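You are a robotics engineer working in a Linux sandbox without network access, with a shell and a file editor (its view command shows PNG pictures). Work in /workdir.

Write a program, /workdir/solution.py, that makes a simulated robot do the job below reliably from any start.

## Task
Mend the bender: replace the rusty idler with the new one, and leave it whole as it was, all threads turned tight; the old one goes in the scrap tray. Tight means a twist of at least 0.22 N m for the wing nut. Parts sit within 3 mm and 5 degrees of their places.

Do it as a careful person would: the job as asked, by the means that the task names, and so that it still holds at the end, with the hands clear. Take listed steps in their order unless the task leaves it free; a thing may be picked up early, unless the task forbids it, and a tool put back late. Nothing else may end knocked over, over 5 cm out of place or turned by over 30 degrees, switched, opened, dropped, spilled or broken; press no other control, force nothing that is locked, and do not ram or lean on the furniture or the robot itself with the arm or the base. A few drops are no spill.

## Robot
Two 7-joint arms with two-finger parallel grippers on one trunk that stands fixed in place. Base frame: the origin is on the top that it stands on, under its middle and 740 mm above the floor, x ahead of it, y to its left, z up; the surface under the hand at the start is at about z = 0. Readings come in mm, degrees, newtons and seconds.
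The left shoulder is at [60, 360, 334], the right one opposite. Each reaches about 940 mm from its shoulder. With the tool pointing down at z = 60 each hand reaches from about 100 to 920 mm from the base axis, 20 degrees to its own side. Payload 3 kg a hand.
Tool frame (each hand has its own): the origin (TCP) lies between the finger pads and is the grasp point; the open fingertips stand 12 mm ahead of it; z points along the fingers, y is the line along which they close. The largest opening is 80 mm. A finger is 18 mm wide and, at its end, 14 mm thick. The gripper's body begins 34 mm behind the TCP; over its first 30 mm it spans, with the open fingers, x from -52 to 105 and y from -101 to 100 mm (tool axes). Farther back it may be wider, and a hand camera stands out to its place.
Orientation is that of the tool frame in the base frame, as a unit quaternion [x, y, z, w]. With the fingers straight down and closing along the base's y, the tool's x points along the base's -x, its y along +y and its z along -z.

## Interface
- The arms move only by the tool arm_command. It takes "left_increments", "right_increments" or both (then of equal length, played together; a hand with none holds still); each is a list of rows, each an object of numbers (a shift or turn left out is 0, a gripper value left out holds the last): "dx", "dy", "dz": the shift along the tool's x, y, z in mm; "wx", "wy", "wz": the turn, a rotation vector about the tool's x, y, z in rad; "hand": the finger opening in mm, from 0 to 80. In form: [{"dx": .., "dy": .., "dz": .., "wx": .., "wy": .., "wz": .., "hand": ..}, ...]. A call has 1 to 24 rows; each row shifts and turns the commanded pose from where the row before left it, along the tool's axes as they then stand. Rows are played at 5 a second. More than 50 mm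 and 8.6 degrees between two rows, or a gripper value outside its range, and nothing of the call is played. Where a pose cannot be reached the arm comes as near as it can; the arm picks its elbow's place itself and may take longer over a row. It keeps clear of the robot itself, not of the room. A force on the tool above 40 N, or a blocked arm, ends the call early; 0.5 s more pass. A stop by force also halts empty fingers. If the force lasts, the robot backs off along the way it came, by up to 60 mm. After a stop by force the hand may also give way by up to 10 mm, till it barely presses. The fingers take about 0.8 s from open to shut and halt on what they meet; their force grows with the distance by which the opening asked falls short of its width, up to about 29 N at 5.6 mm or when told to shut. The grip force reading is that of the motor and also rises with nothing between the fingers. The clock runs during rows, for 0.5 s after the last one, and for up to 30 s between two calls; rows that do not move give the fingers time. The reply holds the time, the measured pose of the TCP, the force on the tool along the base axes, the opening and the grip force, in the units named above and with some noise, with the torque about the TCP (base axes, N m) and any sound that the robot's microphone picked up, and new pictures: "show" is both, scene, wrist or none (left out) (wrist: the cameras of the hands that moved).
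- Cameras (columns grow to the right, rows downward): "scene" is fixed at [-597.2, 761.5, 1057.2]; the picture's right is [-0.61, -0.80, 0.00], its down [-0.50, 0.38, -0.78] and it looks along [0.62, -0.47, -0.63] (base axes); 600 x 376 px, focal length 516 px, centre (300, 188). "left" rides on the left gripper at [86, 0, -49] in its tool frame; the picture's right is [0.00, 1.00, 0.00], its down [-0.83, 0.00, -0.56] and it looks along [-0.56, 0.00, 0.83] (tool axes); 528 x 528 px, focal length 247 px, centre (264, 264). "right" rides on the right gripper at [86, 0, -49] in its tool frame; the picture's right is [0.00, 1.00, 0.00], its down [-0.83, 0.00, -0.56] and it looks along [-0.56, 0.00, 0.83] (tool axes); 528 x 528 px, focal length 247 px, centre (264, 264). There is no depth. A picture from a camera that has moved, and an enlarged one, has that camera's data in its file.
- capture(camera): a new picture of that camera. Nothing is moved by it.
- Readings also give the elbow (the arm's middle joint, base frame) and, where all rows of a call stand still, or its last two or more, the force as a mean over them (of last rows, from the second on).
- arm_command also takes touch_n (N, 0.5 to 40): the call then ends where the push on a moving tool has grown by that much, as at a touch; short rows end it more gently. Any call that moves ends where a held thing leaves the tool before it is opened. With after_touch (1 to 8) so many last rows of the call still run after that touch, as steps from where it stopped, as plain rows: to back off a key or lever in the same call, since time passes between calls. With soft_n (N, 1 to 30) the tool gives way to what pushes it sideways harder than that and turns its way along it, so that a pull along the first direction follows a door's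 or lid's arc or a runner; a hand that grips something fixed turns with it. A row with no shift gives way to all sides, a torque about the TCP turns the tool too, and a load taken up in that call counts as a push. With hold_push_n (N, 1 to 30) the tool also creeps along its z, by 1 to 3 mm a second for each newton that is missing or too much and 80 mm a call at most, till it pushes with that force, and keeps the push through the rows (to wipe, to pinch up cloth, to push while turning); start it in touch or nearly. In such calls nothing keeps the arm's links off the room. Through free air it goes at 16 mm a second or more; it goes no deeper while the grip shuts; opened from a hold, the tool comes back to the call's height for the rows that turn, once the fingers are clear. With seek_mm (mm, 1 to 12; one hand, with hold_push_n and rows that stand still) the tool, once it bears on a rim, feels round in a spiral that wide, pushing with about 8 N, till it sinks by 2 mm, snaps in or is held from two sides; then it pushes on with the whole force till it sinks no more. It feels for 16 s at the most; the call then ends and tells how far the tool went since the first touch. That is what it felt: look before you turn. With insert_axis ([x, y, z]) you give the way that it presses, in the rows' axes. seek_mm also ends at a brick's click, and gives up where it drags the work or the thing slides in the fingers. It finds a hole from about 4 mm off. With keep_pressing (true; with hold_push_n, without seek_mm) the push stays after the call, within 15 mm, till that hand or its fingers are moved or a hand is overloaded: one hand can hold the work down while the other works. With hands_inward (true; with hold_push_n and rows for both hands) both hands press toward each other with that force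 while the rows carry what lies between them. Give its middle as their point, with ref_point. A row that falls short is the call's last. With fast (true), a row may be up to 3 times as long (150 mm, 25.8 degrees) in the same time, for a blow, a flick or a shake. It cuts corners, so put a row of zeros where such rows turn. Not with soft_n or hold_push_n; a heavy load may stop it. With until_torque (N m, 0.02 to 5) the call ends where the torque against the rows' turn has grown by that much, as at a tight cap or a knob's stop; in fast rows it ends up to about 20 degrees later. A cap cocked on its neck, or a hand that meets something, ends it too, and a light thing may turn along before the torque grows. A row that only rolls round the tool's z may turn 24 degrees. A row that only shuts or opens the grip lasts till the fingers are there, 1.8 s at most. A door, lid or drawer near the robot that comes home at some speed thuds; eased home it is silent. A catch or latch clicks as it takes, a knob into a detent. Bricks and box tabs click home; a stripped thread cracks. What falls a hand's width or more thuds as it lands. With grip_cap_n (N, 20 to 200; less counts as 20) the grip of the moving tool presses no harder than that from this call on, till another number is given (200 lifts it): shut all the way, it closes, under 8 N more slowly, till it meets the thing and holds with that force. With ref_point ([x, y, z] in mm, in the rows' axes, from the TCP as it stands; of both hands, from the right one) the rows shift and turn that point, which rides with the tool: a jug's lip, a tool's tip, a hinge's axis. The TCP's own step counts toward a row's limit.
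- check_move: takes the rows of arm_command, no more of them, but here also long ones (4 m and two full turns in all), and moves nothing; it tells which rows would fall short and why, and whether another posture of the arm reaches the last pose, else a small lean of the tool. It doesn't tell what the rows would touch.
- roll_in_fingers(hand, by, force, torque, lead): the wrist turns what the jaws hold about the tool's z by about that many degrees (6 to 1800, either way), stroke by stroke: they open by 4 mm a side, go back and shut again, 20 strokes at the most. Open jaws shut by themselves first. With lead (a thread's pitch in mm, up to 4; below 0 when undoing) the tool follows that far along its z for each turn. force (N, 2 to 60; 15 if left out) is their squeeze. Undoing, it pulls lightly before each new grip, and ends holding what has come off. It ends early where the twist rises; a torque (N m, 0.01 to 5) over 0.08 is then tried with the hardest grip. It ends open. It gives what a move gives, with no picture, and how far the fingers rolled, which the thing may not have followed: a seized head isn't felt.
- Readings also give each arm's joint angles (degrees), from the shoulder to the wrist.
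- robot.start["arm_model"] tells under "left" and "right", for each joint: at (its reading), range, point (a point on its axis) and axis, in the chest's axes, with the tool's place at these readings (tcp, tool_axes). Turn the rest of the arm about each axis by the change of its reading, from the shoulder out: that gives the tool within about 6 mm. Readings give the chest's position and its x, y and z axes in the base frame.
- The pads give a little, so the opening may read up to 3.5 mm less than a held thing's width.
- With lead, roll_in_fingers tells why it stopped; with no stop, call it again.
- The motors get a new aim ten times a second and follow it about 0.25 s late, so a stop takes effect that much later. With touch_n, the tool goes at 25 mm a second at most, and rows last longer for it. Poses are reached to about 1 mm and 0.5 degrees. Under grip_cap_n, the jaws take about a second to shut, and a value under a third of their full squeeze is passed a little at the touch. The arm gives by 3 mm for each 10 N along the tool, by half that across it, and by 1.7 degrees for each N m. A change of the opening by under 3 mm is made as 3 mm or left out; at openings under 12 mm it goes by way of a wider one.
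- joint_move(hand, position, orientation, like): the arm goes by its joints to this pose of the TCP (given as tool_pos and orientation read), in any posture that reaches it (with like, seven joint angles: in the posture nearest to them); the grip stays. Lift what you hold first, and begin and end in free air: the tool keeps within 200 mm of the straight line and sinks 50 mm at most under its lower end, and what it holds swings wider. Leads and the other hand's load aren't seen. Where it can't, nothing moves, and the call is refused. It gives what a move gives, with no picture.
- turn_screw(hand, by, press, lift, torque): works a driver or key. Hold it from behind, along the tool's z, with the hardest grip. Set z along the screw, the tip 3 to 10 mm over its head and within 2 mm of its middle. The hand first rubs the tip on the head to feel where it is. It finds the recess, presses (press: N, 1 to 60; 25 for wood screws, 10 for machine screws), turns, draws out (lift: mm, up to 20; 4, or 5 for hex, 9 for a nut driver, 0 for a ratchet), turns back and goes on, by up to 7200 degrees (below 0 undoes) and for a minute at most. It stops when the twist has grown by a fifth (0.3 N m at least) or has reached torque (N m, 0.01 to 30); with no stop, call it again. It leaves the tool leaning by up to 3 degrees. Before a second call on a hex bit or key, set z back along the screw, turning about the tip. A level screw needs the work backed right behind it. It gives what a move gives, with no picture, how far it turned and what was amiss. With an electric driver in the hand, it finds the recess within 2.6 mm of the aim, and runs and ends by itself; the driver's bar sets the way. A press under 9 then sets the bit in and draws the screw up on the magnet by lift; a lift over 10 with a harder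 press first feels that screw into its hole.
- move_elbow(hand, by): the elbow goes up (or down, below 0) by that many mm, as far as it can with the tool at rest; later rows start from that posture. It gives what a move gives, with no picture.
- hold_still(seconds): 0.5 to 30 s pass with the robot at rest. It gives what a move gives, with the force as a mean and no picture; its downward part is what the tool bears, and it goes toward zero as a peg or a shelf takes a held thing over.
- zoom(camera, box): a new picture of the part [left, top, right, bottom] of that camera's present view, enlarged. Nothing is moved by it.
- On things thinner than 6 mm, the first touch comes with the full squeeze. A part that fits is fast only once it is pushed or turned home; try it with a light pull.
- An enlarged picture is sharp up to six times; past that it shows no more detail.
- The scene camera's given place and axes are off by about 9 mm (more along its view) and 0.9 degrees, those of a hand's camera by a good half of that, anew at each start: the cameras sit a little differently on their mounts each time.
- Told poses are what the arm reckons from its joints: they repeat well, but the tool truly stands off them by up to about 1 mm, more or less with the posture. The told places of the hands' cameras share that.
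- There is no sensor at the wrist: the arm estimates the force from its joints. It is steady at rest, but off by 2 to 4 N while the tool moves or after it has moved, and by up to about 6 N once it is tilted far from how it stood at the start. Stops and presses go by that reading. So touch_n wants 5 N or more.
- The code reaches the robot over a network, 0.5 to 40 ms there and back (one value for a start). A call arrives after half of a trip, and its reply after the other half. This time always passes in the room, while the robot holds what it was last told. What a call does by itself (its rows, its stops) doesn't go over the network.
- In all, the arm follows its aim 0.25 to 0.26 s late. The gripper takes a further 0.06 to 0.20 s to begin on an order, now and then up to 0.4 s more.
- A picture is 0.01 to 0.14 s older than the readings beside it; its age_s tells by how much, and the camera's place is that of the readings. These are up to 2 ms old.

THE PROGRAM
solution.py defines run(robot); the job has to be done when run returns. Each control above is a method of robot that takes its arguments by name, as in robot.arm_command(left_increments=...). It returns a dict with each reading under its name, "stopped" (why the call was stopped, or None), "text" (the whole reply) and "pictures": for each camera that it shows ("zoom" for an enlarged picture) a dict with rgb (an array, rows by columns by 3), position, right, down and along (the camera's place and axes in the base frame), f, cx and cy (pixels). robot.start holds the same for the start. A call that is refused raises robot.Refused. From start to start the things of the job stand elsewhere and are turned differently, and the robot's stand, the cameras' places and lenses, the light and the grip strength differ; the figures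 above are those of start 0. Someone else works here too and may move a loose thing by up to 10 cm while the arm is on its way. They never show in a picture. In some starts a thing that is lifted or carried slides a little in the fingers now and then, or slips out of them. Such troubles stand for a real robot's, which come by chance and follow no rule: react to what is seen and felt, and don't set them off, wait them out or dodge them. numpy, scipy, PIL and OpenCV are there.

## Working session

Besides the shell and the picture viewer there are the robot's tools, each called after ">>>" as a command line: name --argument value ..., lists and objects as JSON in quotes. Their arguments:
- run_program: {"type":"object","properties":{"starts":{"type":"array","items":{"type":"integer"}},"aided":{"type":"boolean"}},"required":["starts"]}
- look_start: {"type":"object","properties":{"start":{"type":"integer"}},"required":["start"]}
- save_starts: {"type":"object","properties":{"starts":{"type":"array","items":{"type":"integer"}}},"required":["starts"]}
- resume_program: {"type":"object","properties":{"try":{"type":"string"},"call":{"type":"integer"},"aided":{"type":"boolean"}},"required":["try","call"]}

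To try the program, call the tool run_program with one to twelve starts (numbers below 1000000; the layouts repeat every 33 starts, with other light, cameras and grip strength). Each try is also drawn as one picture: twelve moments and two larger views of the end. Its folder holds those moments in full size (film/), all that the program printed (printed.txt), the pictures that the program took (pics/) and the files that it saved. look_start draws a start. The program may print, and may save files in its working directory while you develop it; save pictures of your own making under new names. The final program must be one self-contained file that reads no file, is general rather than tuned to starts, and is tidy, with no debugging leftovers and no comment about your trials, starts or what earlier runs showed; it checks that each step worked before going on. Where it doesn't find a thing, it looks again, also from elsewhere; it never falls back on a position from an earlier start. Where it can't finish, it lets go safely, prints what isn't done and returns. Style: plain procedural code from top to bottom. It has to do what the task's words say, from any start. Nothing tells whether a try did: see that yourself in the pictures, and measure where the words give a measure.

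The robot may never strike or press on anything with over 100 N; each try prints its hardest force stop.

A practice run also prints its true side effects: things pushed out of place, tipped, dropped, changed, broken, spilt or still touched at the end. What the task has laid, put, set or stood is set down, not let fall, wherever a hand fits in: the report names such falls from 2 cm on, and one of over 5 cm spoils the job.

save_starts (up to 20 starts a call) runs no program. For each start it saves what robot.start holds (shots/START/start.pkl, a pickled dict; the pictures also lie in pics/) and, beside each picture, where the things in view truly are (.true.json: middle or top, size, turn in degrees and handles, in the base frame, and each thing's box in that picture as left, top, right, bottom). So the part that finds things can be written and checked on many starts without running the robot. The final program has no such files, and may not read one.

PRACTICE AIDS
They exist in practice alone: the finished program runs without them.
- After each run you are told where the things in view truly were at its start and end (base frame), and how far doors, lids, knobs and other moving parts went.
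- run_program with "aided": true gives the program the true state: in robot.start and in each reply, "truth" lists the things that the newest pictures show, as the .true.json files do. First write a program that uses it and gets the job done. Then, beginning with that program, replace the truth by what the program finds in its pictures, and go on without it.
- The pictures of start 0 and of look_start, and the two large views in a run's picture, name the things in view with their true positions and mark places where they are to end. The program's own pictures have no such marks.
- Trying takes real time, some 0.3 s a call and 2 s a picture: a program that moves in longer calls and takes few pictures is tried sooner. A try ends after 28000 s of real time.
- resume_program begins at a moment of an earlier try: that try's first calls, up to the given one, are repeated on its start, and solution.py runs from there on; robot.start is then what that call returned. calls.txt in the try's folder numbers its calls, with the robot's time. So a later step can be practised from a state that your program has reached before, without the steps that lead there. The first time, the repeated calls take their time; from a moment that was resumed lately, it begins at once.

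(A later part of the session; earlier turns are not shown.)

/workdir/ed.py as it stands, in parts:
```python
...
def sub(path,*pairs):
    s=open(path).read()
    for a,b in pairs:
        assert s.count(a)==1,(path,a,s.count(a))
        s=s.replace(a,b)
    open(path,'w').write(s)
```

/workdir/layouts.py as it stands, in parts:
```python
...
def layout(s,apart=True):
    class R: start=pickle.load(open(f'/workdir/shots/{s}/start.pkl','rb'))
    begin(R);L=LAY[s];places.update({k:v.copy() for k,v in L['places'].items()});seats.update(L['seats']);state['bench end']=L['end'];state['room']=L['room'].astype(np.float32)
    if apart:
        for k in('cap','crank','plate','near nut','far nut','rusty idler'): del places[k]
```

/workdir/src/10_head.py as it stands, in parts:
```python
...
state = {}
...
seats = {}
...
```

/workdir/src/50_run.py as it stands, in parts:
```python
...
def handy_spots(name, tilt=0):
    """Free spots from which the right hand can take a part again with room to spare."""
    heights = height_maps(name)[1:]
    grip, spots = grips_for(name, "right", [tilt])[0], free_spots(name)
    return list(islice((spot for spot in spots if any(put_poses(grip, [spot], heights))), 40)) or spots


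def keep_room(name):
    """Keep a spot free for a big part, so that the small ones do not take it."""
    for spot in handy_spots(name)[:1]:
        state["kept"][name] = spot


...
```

```bash
cd /workdir && sed -n 290,520p src/40_handle.py; cat src/50_run.py
```

```text
            costs = np.where(slopes < SETTLES[kind], slopes, 60 + np.abs(slopes - 90) / 2) + 0.05 * np.abs(ends - tilt)
            cost = max(costs.min(), 12) + 0.1 * abs(tilt - 10) + 0.03 * abs(off_easy) + 8 * rank + 30 * bool(turn % 90)
            rated.append((cost, pose, ends[costs.argmin()]))
    return [entry[1:] for entry in sorted(rated, key=lambda entry: entry[0])]


def loose_grips(name):
    """Grips on a part in any attitude for which the hand has room."""
    heights = height_map(without=[name], margin=2)
    for pinch, end in loose_poses(name):
        for spare, raised in product((16, 8), (0, 3, 6)):
            pose = shifted(pinch, z=raised)
            x, y, z = load_points(name, places[name], pose).T
            opening = min(2 * np.abs(y[(np.abs(x) < 13) & (z < 8)]).max(initial=0) + spare, 81)
            fits = spare < opening <= 80 and z[np.abs(x) < 55].min() > -36
            if fits and is_open("right", pose, heights, hand_points(opening), 30):
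                yield dict(name=name, hand="right", pose=pose, opening=opening, width=None, height=0, aside=0, lift=30, end=end)
                break


def loose_goals(tilt):
    """Roomy spots on the bare bench, with their poses at a tilt, for the held part however it is held."""
    grip = state["held"]
    name, hand, points = grip["name"], grip["hand"], np.vstack([hand_points(grip["opening"]), grip["load"]])
    for margin in (50, 16):
        heights = np.maximum(height_map(without=[name], margin=margin, kept=True), 25 * (state["room"] < margin))
        for spot, turn in product(free_spots(name)[::5], (0, -50, 50, -100)):
            pose = np.r_[spot[:3], easy_yaw(hand, spot) + turn, tilt]
            pose[2] = 1 - (points @ tool_axes(pose)[2]).min()
            if np.linalg.norm(spot[:2] - places[name][:2]) > 40 and is_open(hand, pose, heights, points, 16):
                yield spot, pose


def stand_up(name):
    """Take a part that has fallen over, tilt it towards its foot as far as the hand can, and put it down."""
    grip = next((grip for grip in islice(loose_grips(name), 30) if in_reach("right", grip["pose"], grip["lift"])), None)
    if not grip:
        raise Setback(f"no grip reaches the fallen {name}")
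    log('upend', name, grip["pose"], 'end', grip["end"], 'opening %.0f' % grip["opening"])
    take(grip)
    lift_out()
    state["astray"].add(name)
    set_down(loose_goals(grip["end"]))


# ---------------------------------------------------------------- the wing nuts

def nut_grip(name, tilt):
    return grips_for(name, "right", [tilt])[0]


def clear_yaws(name):
    """Stretches of yaw (tilt, low, high) in which the hand clears everything at a nut, the best first.

    A tilted hand may have its camera turned away from the shoulder; the wrist manages that best wound clockwise.
    """
    seat, heights, points = seats[name], height_map(without=[name], margin=2), hand_points(HOLDS["nut"]["opening"])
    stretches = []
    for tilt, least, most in ((0, -140, 140), (16, -140, 140), (32, -224, 110)):
        yaws = easy_yaw("right", seat) + np.arange(least, most + 1, 2)
        poses = [pose_at(nut_grip(name, tilt), seat, yaw) for yaw in yaws]
        clear = [clearance(heights, points, [pose]) > 0 and arm_span("right", pose) > 315 for pose in poses]
        edges = np.flatnonzero(np.diff(np.r_[0, clear, 0])).reshape(-1, 2)
        spans = [yaws[first:last] for first, last in edges if last - first > 25]
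        found = [(tilt, max(span[0], span.mean() - 84), min(span[-1], span.mean() + 84)) for span in spans]
        stretches += sorted(found, key=lambda stretch: stretch[1] - stretch[2])
    return stretches


def come_to_nut(grip, place, swing):
    """Bring the hand above a nut's place, at the high end of its swing; returns the pose there, or None.

    A steeply tilted hand has its wrist nearly straight; with the elbow leaning out it does not flip over.
    """
    pose, steep = pose_at(grip, place, swing[2] - 2), swing[0] > 20
    untwist(*((45 if state["held"] else -1, ELBOW_SWIVEL) if steep else (110,) if state["held"] else ()))
    if not approach("right", pose, grip["lift"]):
        return None
    for _ in range(5 * steep):
        error = reading("right", "joint angles")[2] - ELBOW_SWIVEL
        rep('right', 'elbow')
        if abs(error) < 5:
            break
        state["reply"] = state["robot"].move_elbow(hand="right", by=float(np.clip(0.4 * error, -10, 10)))
    return pose


def narrow_swing(name, yaw):
    """Give up an end of the hand's swing at a nut if the hand has just fallen short of it."""
    swing, short = state["swing"][name], yaw - here("right")[3]
    if abs(short) > 3:
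        swing[2 if short > 0 else 1] -= np.sign(short) * min(abs(short) + 2, swing[2] - swing[1] - 46)


def stroke_to(name, yaw, **options):
    """Turn the held nut to a yaw of the hand, following its thread."""
    start, nut, swing = here("right"), places[name], state["swing"][name]
    rise = (yaw - start[3]) / 360 * THREAD_PITCH
    stopped = move("right", np.r_[start[:2], start[2] + rise, yaw, swing[0]], **options)
    reached = here("right")[3]
    nut[2:4] += (reached - start[3]) * np.array([THREAD_PITCH / 360, 1])
    if not stopped:
        narrow_swing(name, yaw)
    rep('right', 'stroke %.0f %.1f' % (reached - start[3], nut[2]))
    return stopped


def next_hold(wings, start, end):
    """The yaw nearest to `start` at which the fingers can take the hub between the wings, or the wing tips."""
    for yaw in np.linspace(start, end, int(abs(end - start)) + 1)[:-10]:
        if not 20 < abs(wrap(wings - yaw, 180)) < 80:
            return yaw
    return start


def grasp_nut(name, start, end):
    """Swing the open hand back for a stroke from yaw `start` to `end`, and shut it. True if it has the hub.

    The width tells how the wings stand: pads that shut beside the hub push them to within 21 degrees.
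    """
    nut, tilt = places[name], state["swing"][name][0]
    pose = pose_at(nut_grip(name, tilt), nut, next_hold(nut[3], start, end))
    pace = dict(degrees=7) if tilt > 20 else dict(degrees=12 if tilt else 20, fast=True)
    if move("right", shifted((here("right") + pose) / 2, z=2), pose, **pace):
        raise Setback(f"the hand met something at the {name}")
    narrow_swing(name, pose[3])
    pose[3] = here("right")[3]
    if np.abs(here("right") - pose).max() > 1:
        move("right", pose)
    width = shut("right")
    if width < 12:
        miss(name, f"the {name} is not between the fingers")
    slant = wrap(nut[3] - here("right")[3], 180)
    expected = (0, 21) if width < 18 else (70, 90) if width > 35 else (21, 70)
    nut[2:4] += (np.copysign(np.clip(abs(slant), *expected), slant) - slant) * np.array([THREAD_PITCH / 360, 1])
    rep('right', '  grasp %.0f' % slant)
    return width < 18


def comes_off():
    """Pull lightly at the held nut: a free one follows, one on its thread does not."""
    start = here("right")
    move("right", shifted(start, z=4), mm=2)
    free = here("right")[2] - start[2] > 2.2 and reading("right", "width") > 12
    rep('right', '  pull %.1f' % (here("right")[2] - start[2]))
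    if not free:
        move("right", shifted(here("right"), z=-4), mm=2)
    return free


def reach_nut(name):
    """Bring the open hand down round a nut on its stud, leaning as little as leaves it room to swing."""
    for swing in clear_yaws(name):
        grip = nut_grip(name, swing[0])
        pose = come_to_nut(grip, places[name], swing)
        if pose is not None:
            state["swing"][name] = list(swing)
            log('range', np.array(swing))
            spread("right", grip["opening"])
            reach_down("right", pose, grip["lift"])
            return
    raise Setback(f"the hand has no room to turn the {name}")


def unscrew(name):
    """Undo a wing nut stroke by stroke, until it is free in the fingers."""
    reach_nut(name)
    swing, nut, seat = state["swing"][name], places[name], seats[name]
    for _ in range(90):
        by_hub = grasp_nut(name, swing[1], swing[2])
        stroke_to(name, swing[2])
        if by_hub and nut[2] > seat[2] + 6 and comes_off():
            grip, yaw = nut_grip(name, swing[0]), here("right")[3]
            state["held"] = dict(grip, turn=wrap(yaw - nut[3], 180), load=load_points(name, nut, pose_at(grip, nut, yaw)))
            return
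        spread("right", HOLDS["nut"]["opening"])
        if nut[2] > seat[2] + 11:
            break
    raise Setback(f"the {name} does not come off")


def start_thread(name):
    """Set the held nut on its stud and turn it until the thread has caught it."""
    (tilt, low, _), tip, turn = state["swing"][name], shifted(seats[name], z=8), state["held"]["turn"]
    pose = come_to_nut(state["held"], tip, state["swing"][name])
    if pose is None:
        raise Setback(f"no way leads to the stud of the {name}")
    for attempt in range(4):
        gap = descend("right", np.r_[here("right")[:2] if attempt else pose[:2], pose[2] - 4, pose[3:]], force=6, mm=1.5) - 4
        rep('right', 'nut on gap %.1f' % gap)
        if attempt:
            seek("right", push=8, radius=3)
        start = here("right")
        guarded("right", np.r_[start[:2], start[2] - 0.5, max(low, start[3] - 120), tilt])
        rep('right', ' turned')
        guarded("right", shifted(here("right"), z=1.5))
        if not comes_off():
            stroke = here("right")[3] - start[3]
            places[name] = np.r_[tip[:2], tip[2] - 0.5 + stroke / 360 * THREAD_PITCH, here("right")[3] - turn, 0, 0]
            state["held"] = None
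            return
        guarded("right", np.r_[here("right")[:2], pose[2] + 6, pose[3:]])
    raise Setback(f"the {name} does not catch its thread")


def tighten(name):
    """Run a nut down its thread and twist it home; the twist is read as the drop in torque on letting go."""
    swing, nut, seat, hold = state["swing"][name], places[name], seats[name], HOLDS["nut"]
    wanted = 0.4
    for _ in range(90):
        spread("right", hold["opening"])
        by_hub = grasp_nut(name, swing[2], swing[1])
        if nut[2] > seat[2] + 1.6 and not stroke_to(name, swing[1], until_torque=0.8):
            continue
        if stroke_to(name, swing[1], degrees=4, until_torque=0.4 if by_hub else 0.25):
            stroke_to(name, max(here("right")[3] - (8 if by_hub else 3), swing[1]), degrees=2)
        nut[2] = max(nut[2], seat[2])
        loaded = reading("right", "torque")[2]
        play("right", [{"hand": hold["opening"]}])
        twist = loaded - reading("right", "torque")[2]
        log('   twist %.2f' % twist, by_hub)
        if twist > wanted:
            follow("right", backed_off(here("right"), hold["lift"]))
            return
        if twist > 0.12:
            wanted = max(wanted - 0.04, 0.28)
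            nut[3] = here("right")[3] + 25 if by_hub else nut[3]
    raise Setback(f"the {name} does not come tight")


# ---------------------------------------------------------------- the job

def pick_up(name, targets, grips):
    """Take a part with one of the grips that also serves at one of the targets; False if there is none."""
    grip = choose_grip(name, targets, grips)
    if grip:
        log('grip', grip['hand'], grip['pose'], [grip[k] for k in ('opening', 'height', 'short', 'aside')])
        take(grip)
        lift_out()
    return bool(grip)


def handy_spots(name, tilt=0):
    """Free spots from which the right hand can take a part again with room to spare."""
    heights = height_maps(name)[1:]
    grip, spots = grips_for(name, "right", [tilt])[0], free_spots(name)
    return list(islice((spot for spot in spots if any(put_poses(grip, [spot], heights))), 40)) or spots


def keep_room(name):
    """Keep a spot free for a big part, so that the small ones do not take it."""
    for spot in handy_spots(name)[:1]:
        state["kept"][name] = spot


def relay(name, tilt):
    """Move a part that stands awkwardly to a handy spot, by any grip of either hand."""
    spots, changes = handy_spots(name, tilt), [{}, *SPARE_HOLDS[kind_of(name)]]
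    tilts = sorted(range(-35, 61 if kind_of(name) == "idler" else 41, 5), key=abs)
    untwist(limit=25)
    if places[name][1] > 150 and not is_seated(name):
        stand_aside(places[name])
    if not pick_up(name, spots, grips_for(name, "right", tilts, changes)):
        made_way = travel("right", np.array([330, -400, 330, 0, 0]))
        if not (made_way and pick_up(name, spots, grips_for(name, "left", tilts, changes))):
            raise Setback(f"no grip reaches the {name}")
    set_down(goals_for(spots))
    stand_aside(seats["far nut"])


def fetch(name, targets, tilts=PLAIN_TILTS):
    untwist()
    if not pick_up(name, targets, grips_for(name, "right", tilts)):
        relay(name, tilts[0])
        if not pick_up(name, targets, grips_for(name, "right", tilts)):
            raise Setback(f"no grip reaches the {name}")


def park(name):
    spots = [state["kept"].pop(name)] if name in state["kept"] else []
    spots += handy_spots(name, state["swing"][name][0] if name in state["swing"] else 0)
    if all(np.linalg.norm(places[name][:3] - spot[:3]) > 12 for spot in spots):
        fetch(name, spots)
        set_down(goals_for(spots))


def park_nut(name):
    if is_seated(name):
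        unscrew(name)
        lift_out()
        set_down(goals_for(handy_spots(name, state["swing"][name][0])))
    else:
        park(name)


def in_tray(name):
    tray = places["tray"]
    return np.all(np.abs(turned(places[name][:2] - tray[:2], -tray[3])) < [45, 65]) and places[name][2] < 10


def scrap(name):
    tray = places["tray"]
    targets = [standing(name, *tray[:2] + turned([x, y], tray[3]), 4) for x in (15, 26, 0) for y in (20, 40, 0, -20)]
    tilts = (*PLAIN_TILTS, 32)
    if not in_tray(name):
        fetch(name, targets, tilts)
    elif not pick_up(name, targets, grips_for(name, "right", tilts)):
        return
    set_down(goals_for(targets))
    places["tray"], score = refine([photograph("right")], "tray", tray, 10)
    log('tray', places["tray"] - tray, '%.2f' % score)
    if score < 0.15 or not in_tray(name):
        raise Setback("the tray is not where it was")


def fit(name):
    fetch(name, [seats[name]])
    slide_on(seats[name])
    if name == "cap":
        press_home()
    let_go(seats[name].copy())


def fit_crank(name):
    """Put the crank on its shaft, and turn it to where it pointed before."""
    seat = seats[name]
    if not is_seated(name) or places[name][2] > seat[2]:
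        fit(name)
    for _ in range(3):
        guesses = np.array([shifted(seat, yaw=yaw) for yaw in range(-180, 180)])
        scores = match(views_of(places["bender"]), name, guesses, GRAINS[name])
        places[name] = guesses[scores.argmax()]
        log('crank', places[name] - seat, '%.2f' % scores.max())
        if scores.max() < 0.15:
            miss(name, "the crank is not on its shaft")
        if abs(places[name][3] - seat[3]) < 2.5:
            return
        grip = choose_grip(name, [], grips_for(name, "right", PLAIN_TILTS))
        if not grip:
            break
        take(grip)
        guarded("right", shifted(here("right"), yaw=seat[3] - places[name][3]), degrees=4)
        let_go(seat.copy())
    raise Setback("the crank does not point where it did")


def fit_nut(name):
    if is_seated(name):
        reach_nut(name)
    else:
        if state["swing"][name][0] > 20:
            untwist(-1, ELBOW_SWIVEL)
        fetch(name, [], [state["swing"][name][0]])
        start_thread(name)
    tighten(name)


def free_hands():
    """After a setback: lay a held part on the bench, open the fingers and back away."""
    for _ in range(3):
        try:
            if state["held"]:
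                lift_out()
                set_down(loose_goals(here(state["held"]["hand"])[4]))
        except Setback as setback:
            print(setback)
            log('SETBACK freeing', setback)
    grip, state["held"] = state["held"], None
    if grip:
        move(grip["hand"], shifted(here(grip["hand"]), z=5 - here(grip["hand"])[2]), mm=4, touch_n=8)
        places[grip["name"]] = np.r_[here(grip["hand"])[:2], 0, places[grip["name"]][3:]]
    for hand in SHOULDERS:
        if here(hand)[2] < 150:
            spread(hand, float(np.clip(reading(hand, "width") + 12, 52, 72)))
            move(hand, *backed_off(here(hand), 30), touch_n=20)


def recover(name):
    """After a setback: look the bench over anew, find a part that is loose or has gone astray, and stand it up."""
    stand_aside(seats["far nut"])
    untwist()
    map_bench(overview())
    for _ in range(6):
        if name in state["astray"] or not is_seated(name):
            search(name)
        if is_upright(name):
            return
        stand_up(name)
    raise Setback(f"the {name} does not stay upright")


def persist(step, *names):
    """Do a step of the job, picking up again after setbacks. True once it is done."""
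    for attempt in range(10):
        try:
            if attempt and names:
                recover(*names)
            step(*names)
            state["failed poses"].clear()
            state["ruled out"].clear()
            return True
        except (Setback, state["robot"].Refused) as setback:
            print(setback)
            log('SETBACK', setback)
            rep('right')
            free_hands()
    return False


STEPS = [
    ("take off the cap", park, "cap"), ("take off the crank", park, "crank"),
    ("undo the near wing nut", park_nut, "near nut"), ("undo the far wing nut", park_nut, "far nut"),
    ("take off the top plate", park, "plate"), ("put the rusty idler in the scrap tray", scrap, "rusty idler"),
    ("fit the new idler", fit, "new idler"), ("fit the top plate", fit, "plate"),
    ("tighten the far wing nut", fit_nut, "far nut"), ("tighten the near wing nut", fit_nut, "near nut"),
    ("fit the crank", fit_crank, "crank"), ("press on the cap", fit, "cap"),
]


def begin(robot):
    places.clear()
    seats.clear()
    state.update({"robot": robot, "reply": robot.start, "yaw": {hand: 0 for hand in SHOULDERS}, "held": None,
                  "wood": {}, "mount": {hand: np.zeros(6) for hand in SHOULDERS}, "bench end": 750,
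                  "swing": {}, "kept": {}, "parked": set(), "astray": set(), "failed poses": [], "ruled out": []})


def run(robot):
    begin(robot)
    to_do = list(STEPS)
    if persist(survey):
        keep_room("plate")
        while to_do and persist(*to_do[0][1:]):
            del to_do[0]
    persist(overview)
    print("Not done: " + "; ".join(step[0] for step in to_do) if to_do else "The bender is mended.")
```

```bash
cd /workdir && cat src/dev.py; echo ------; cat t_job.py; echo ------; cat t_drop.py; echo -----; cat mk.sh show.sh sumlog.sh ed.py; echo ----; cat layouts.py; echo; cat ftest.py
```

```text
# ---- dev
np.set_printoptions(precision=1,suppress=True,linewidth=200)
import json,time as _t
def log(*a):
    with open('log.txt','a') as f: print(*a,file=f)
def rep(hand,tag=''):
    r=state['reply']
    extra=[l[:110] for l in r['text'].split('\n') if not l.startswith(('time','left','right','chest','head pan','stopped','stops so far','truth'))]
    log(tag,'%.0f'%r['time'],here(hand),'F',*r[hand+'_wrist_force'],'Tz',r[hand+'_torque'][2],'w',r[hand+'_width'],[round(v) for v in r[hand+'_joint angles']],'STOP '+str(r['stopped'])[8:80] if r['stopped'] else '',extra or '')
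class Counted:
    def __init__(s,r,n=0): s.r=r;s.n=n;s.start=r.start;s.Refused=r.Refused
    def __getattr__(s,k):
        f=getattr(s.r,k)
        def g(**kw):
            s.n+=1;held=state.get('held');r=None
            if k=='arm_command' and held and DROP and state['tag'] in DROPS and not kw.get('hold_push_n') and state['drops'].get((state['tag'],state['step']),0)<2:
                key=held['hand']+'_increments';rows=kw[key]
                hit=[i for i in range(len(rows)) if RNG.random()<DROP*(0.3 if abs(rows[i].get('dx',0))+abs(rows[i].get('dy',0))+abs(rows[i].get('dz',0))<5 else 1)]
                if hit and 'hand' not in rows[0]:
                    i=hit[0];rows=rows[:i+2];rows[i]=dict(rows[i],hand=held['width']+9);f(**dict(kw,**{key:rows}));s.n+=1
                    r=f(**{key:[{'hand':0}]});r['stopped']='dropped for practice';k2=(state['tag'],state['step']);state['drops'][k2]=state['drops'].get(k2,0)+1
                    log('DROP',held['name'],r[held['hand']+'_tool_pos'])
            if r is None: r=f(**kw)
            if k=='capture' and r.get('truth'): TRUTH[:]=r['truth']
            if k=='capture':
                h=kw['camera'];q=state['reply']
                with open('truth.jsonl','a') as o: o.write(json.dumps(dict(tag=state.get('tag',''),time=q['time'],truth=r.get('truth'),tcp=q[h+'_tool_pos'],quat=q[h+'_orientation'],width=q[h+'_width'],mount=list(state['mount'][h]),places={k:list(v) for k,v in places.items()}))+'\n')
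            return r
        return g
TRUTH=[];RNG=np.random.default_rng()
def true_of(name): return [([round(v) for v in t['centre']],round(t['yaw']),t['tilt']) for t in TRUTH if t['name']==TN[name]]
def dump(i):
    import pickle
    d=dict(i=i,call=state['robot'].n,places=places,seats=seats,state={k:v for k,v in state.items() if k not in('robot',)})
    d['state']['reply']={k:v for k,v in state['reply'].items() if k not in('pictures','truth')}
    d['model']={k:state['robot'].start[k] for k in('arm_model','chest position')}
    pickle.dump(d,open('state_%02d.pkl'%i,'wb'))
def restore(robot,blob):
    import pickle,base64,zlib
    d=pickle.loads(zlib.decompress(base64.b64decode(blob)))
    state.update(d['state']);places.update(d['places']);seats.update(d['seats']);state['robot']=Counted(robot,d['call'])
    robot.start.update(d['model'])
    return d['i']
def true_place(t):
    c=np.array(t['centre'],float);yaw=t['yaw'];z=t['foot_top_z'][0]
    if t['name']=='top plate': return np.r_[c[:2]+turned([14,0],yaw+90),z,yaw+90,0]
    if t['name']=='crank': return np.r_[c[:2]-turned([42.9 if z<5 else 38.5,0],yaw),z,yaw,0]
    if t['name'] in('scrap tray','leaflet'): return np.r_[c[:2],0,yaw+90,0]
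    return np.r_[c[:2],z,yaw,0]
TN={'cap':'shaft cap','crank':'crank','plate':'top plate','near nut':'wing nut','far nut':'wing nut','new idler':'idler','rusty idler':'rusty idler'}
def run(robot):
    try: run0(robot)
    except Exception as e:
        import traceback;log(traceback.format_exc());print('CRASH',repr(e)[:100])
def run0(robot):
    if BLOB: first=restore(robot,BLOB)
    else:
        first=0;begin(Counted(robot))
        if not persist(survey): return
        keep_room("plate")
        log('== surveyed',state['reply']['time'],{k:v for k,v in places.items() if k in('crank','new idler','tray','leaflet')},state['bench end'])
    for i,(text,step,name) in enumerate(STEPS):
        if i<first: continue
        dump(i);t0=_t.process_time();state['tag']=name;state['step']=i;state.setdefault('drops',{})
        if i>=LAST: return
        if not persist(step,name): print('Not done:',text);break
        log('== done',i,text,'cpu %.1f'%(_t.process_time()-t0),'t',state['reply']['time'])
    else: dump(12);print('all done')
    persist(overview)
------
DROP=0;DROPS=()
------
DROP=0.02;DROPS=('cap','crank','plate','near nut','far nut','rusty idler','new idler')
-----
#!/bin/bash
cd /workdir; cat src/[0-9]*.py src/dev.py t.py > solution.py; python3 -c "import ast;ast.parse(open('solution.py').read())"; python3 chk.py
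#!/bin/bash
# show.sh run pattern B A max
grep -v "  chk \|posture unsafe" /workdir/runs/$1/log.txt | grep -B${3:-4} -A${4:-4} -m${5:-6} -E "${2:-SETBACK}" | sed -E 's/np.float64//g; s/  +/ /g; s/\[ /[/g' | cut -c1-${W:-175}
#!/bin/bash
# usage: sumlog.sh 'run glob' [pattern]
for d in /workdir/runs/$1; do echo "#### $d"; grep -E "${2:-==|SETB|range|STOP|posture|untwist|set |slide|wiggle|seek|look|nut on|Trace}" $d/log.txt | sed 's/np.float64//g; s/  */ /g' | cut -c1-${W:-170}; done
import os;os.chdir('/workdir')
def sub(path,*pairs):
    s=open(path).read()
    for a,b in pairs:
        assert s.count(a)==1,(path,a,s.count(a))
        s=s.replace(a,b)
    open(path,'w').write(s)
----
import pickle,numpy as np
exec(open('/workdir/solution.py').read())
def log(*a): pass
LAY=pickle.load(open('/workdir/layouts.pkl','rb'))
def layout(s,apart=True):
    class R: start=pickle.load(open(f'/workdir/shots/{s}/start.pkl','rb'))
    begin(R);L=LAY[s];places.update({k:v.copy() for k,v in L['places'].items()});seats.update(L['seats']);state['bench end']=L['end'];state['room']=L['room'].astype(np.float32)
    if apart:
        for k in('cap','crank','plate','near nut','far nut','rusty idler'): del places[k]

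import sys,time,numpy as np,cv2,pickle
from ddata import cases
src=''.join(open('src/'+f).read() for f in('10_head.py','20_motion.py','30_see.py','35_find.py'))
exec(src)
LOG=[]
def log(*a): LOG.append(' '.join(map(str,a)))
def setup(c):
    state.update(wood={},mount={'right':np.array(c['shots'][0]['mount']),'left':np.zeros(6)},kept={},astray=set())
    state['ruled out']=[];state['bench end']=c['shots'][0]['places']['bender'][0]+460
    def mk(s,key):
        state['reply']={'right_tool_pos':s['tcp'],'right_orientation':s['quat'],'right_width':s['width']}
        p=dict(s[key]);p.update({k:np.array(p[k]) for k in('position','right','down','along')});return view_of(p,'right')
    mk(c['first'],'pic')
    places.clear()
    for k,v in c['shots'][0]['places'].items(): places[k]=np.r_[v,8 if k=='crank' and v[2]<60 else 0] if len(v)==5 else np.array(v)
    return [mk(s,'zoom') for s in c['shots']],[mk(s,'pic') for s in c['shots']]
def one(i):
    c=C[i];z,w=setup(c);name=c['name'];t=c['true'];kind=kind_of(name);t0=time.process_time()
    spot=np.array(t['centre'])+np.random.default_rng(i).uniform(-1,1,3)*radius_of(kind)*0.2
    place,score=fit_part(z,name,spot);o,ax=frame_of(name,place);mid=o+ax@middle_of(kind);slope=np.degrees(np.arccos(min(ax[2,2],1)))
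    tt=min(t['tilt'],180-t['tilt']) if kind=='idler' else t['tilt']
    err=mid-t['centre'];bad=np.abs(err[:2]).max()>3 or abs(err[2])>4 or abs(slope-tt)>10
    ims=[]
    for v in z[:3]:
        im=cv2.resize(v['rgb'],None,fx=SHRINK,fy=SHRINK,interpolation=cv2.INTER_AREA);m=silhouette(v,solids_of(name,place));e=evidence(v,name)
        im2=np.dstack([(e*127+128).astype(np.uint8)]*3)
        for I in(im,im2): cv2.drawContours(I,cv2.findContours(m,cv2.RETR_LIST,cv2.CHAIN_APPROX_NONE)[0],-1,(255,255,0),1)
        ims+=[im,im2]
    ims+=[ims[0]*0]*(6-len(ims))
    return bad,'%2d %s %-11s z%3.0f tilt %3d/%3.0f err %s sc %.2f %s %.0fs %s'%(i,c['run'][-3:],name,t['centre'][2],t['tilt'],slope,np.round(err).astype(int),score,LOG[-1][-18:],time.process_time()-t0,'BAD' if bad else ''),np.hstack(ims),score
C=cases()
if __name__=='__main__':
    from multiprocessing import Pool
    cv2.setNumThreads(1)
    ids=[i for i,c in enumerate(C) if sys.argv[1] in c['name'] or sys.argv[1]=='all']
    R=Pool(2).map(one,ids,1)
    for r in R:
        if r[0] or len(sys.argv)>2: print(r[1])
    print('bad',sum(r[0] for r in R),'of',len(R),'scores of good',np.round(sorted(r[3] for r in R if not r[0])[:8],2))
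    b=[r[2] for r in R if r[0]][:8]
    if b: cv2.imwrite('/tmp/m.png',np.vstack(b)[...,::-1])
```

```bash
cd /workdir && python3 - <<'E'
from ed import sub
sub('src/dev.py',("z,yaw+90,0]\n    if t['name']=='crank'","z,yaw+90,0,0]\n    if t['name']=='crank'"),("yaw),z,yaw,0]","yaw),z,yaw,0,8*(z<5)]"),("0,yaw+90,0]\n    return np.r_[c[:2],z,yaw,0]","0,yaw+90,0,0]\n    return np.r_[c[:2],z,yaw,0,0]"))
sub('layouts.py',("places.update({k:v.copy() for k,v in L['places'].items()});seats.update(L['seats'])","places.update({k:np.r_[v,0] for k,v in L['places'].items()});seats.update({k:np.r_[v,0] for k,v in L['seats'].items()})"))
E
./res.sh t_job.py - && python3 - <<'E'
import time
exec(open('/workdir/layouts.py').read())
for s in (0,17):
    layout(s,False);t=time.time();keep_room('plate');print(state['kept'],time.time()-t)
    for n in ('cap','crank','near nut'):
        t=time.time();sp=handy_spots(n);print(n,sp[0],len(sp),time.time()-t)
E
```

```text
{'plate': array([315., -15.,   0.,  90.,   0.,   0.])} 0.355210542678833
cap [ 285. -105.    0.    0.    0.    0.] 40 0.8806123733520508
crank [ 285. -105.    0.    0.    0.    8.] 40 0.36415576934814453
near nut [ 285. -105.    0.    0.    0.    0.] 40 0.9116039276123047
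{'plate': array([ 345., -150.,    0.,    0.,    0.,    0.])} 0.365126371383667
cap [ 405. -225.    0.    0.    0.    0.] 40 0.9232523441314697
crank [ 405. -225.    0.   45.    0.    8.] 40 0.36629676818847656
near nut [ 420. -210.    0.    0.    0.    0.] 40 0.9533076286315918
```

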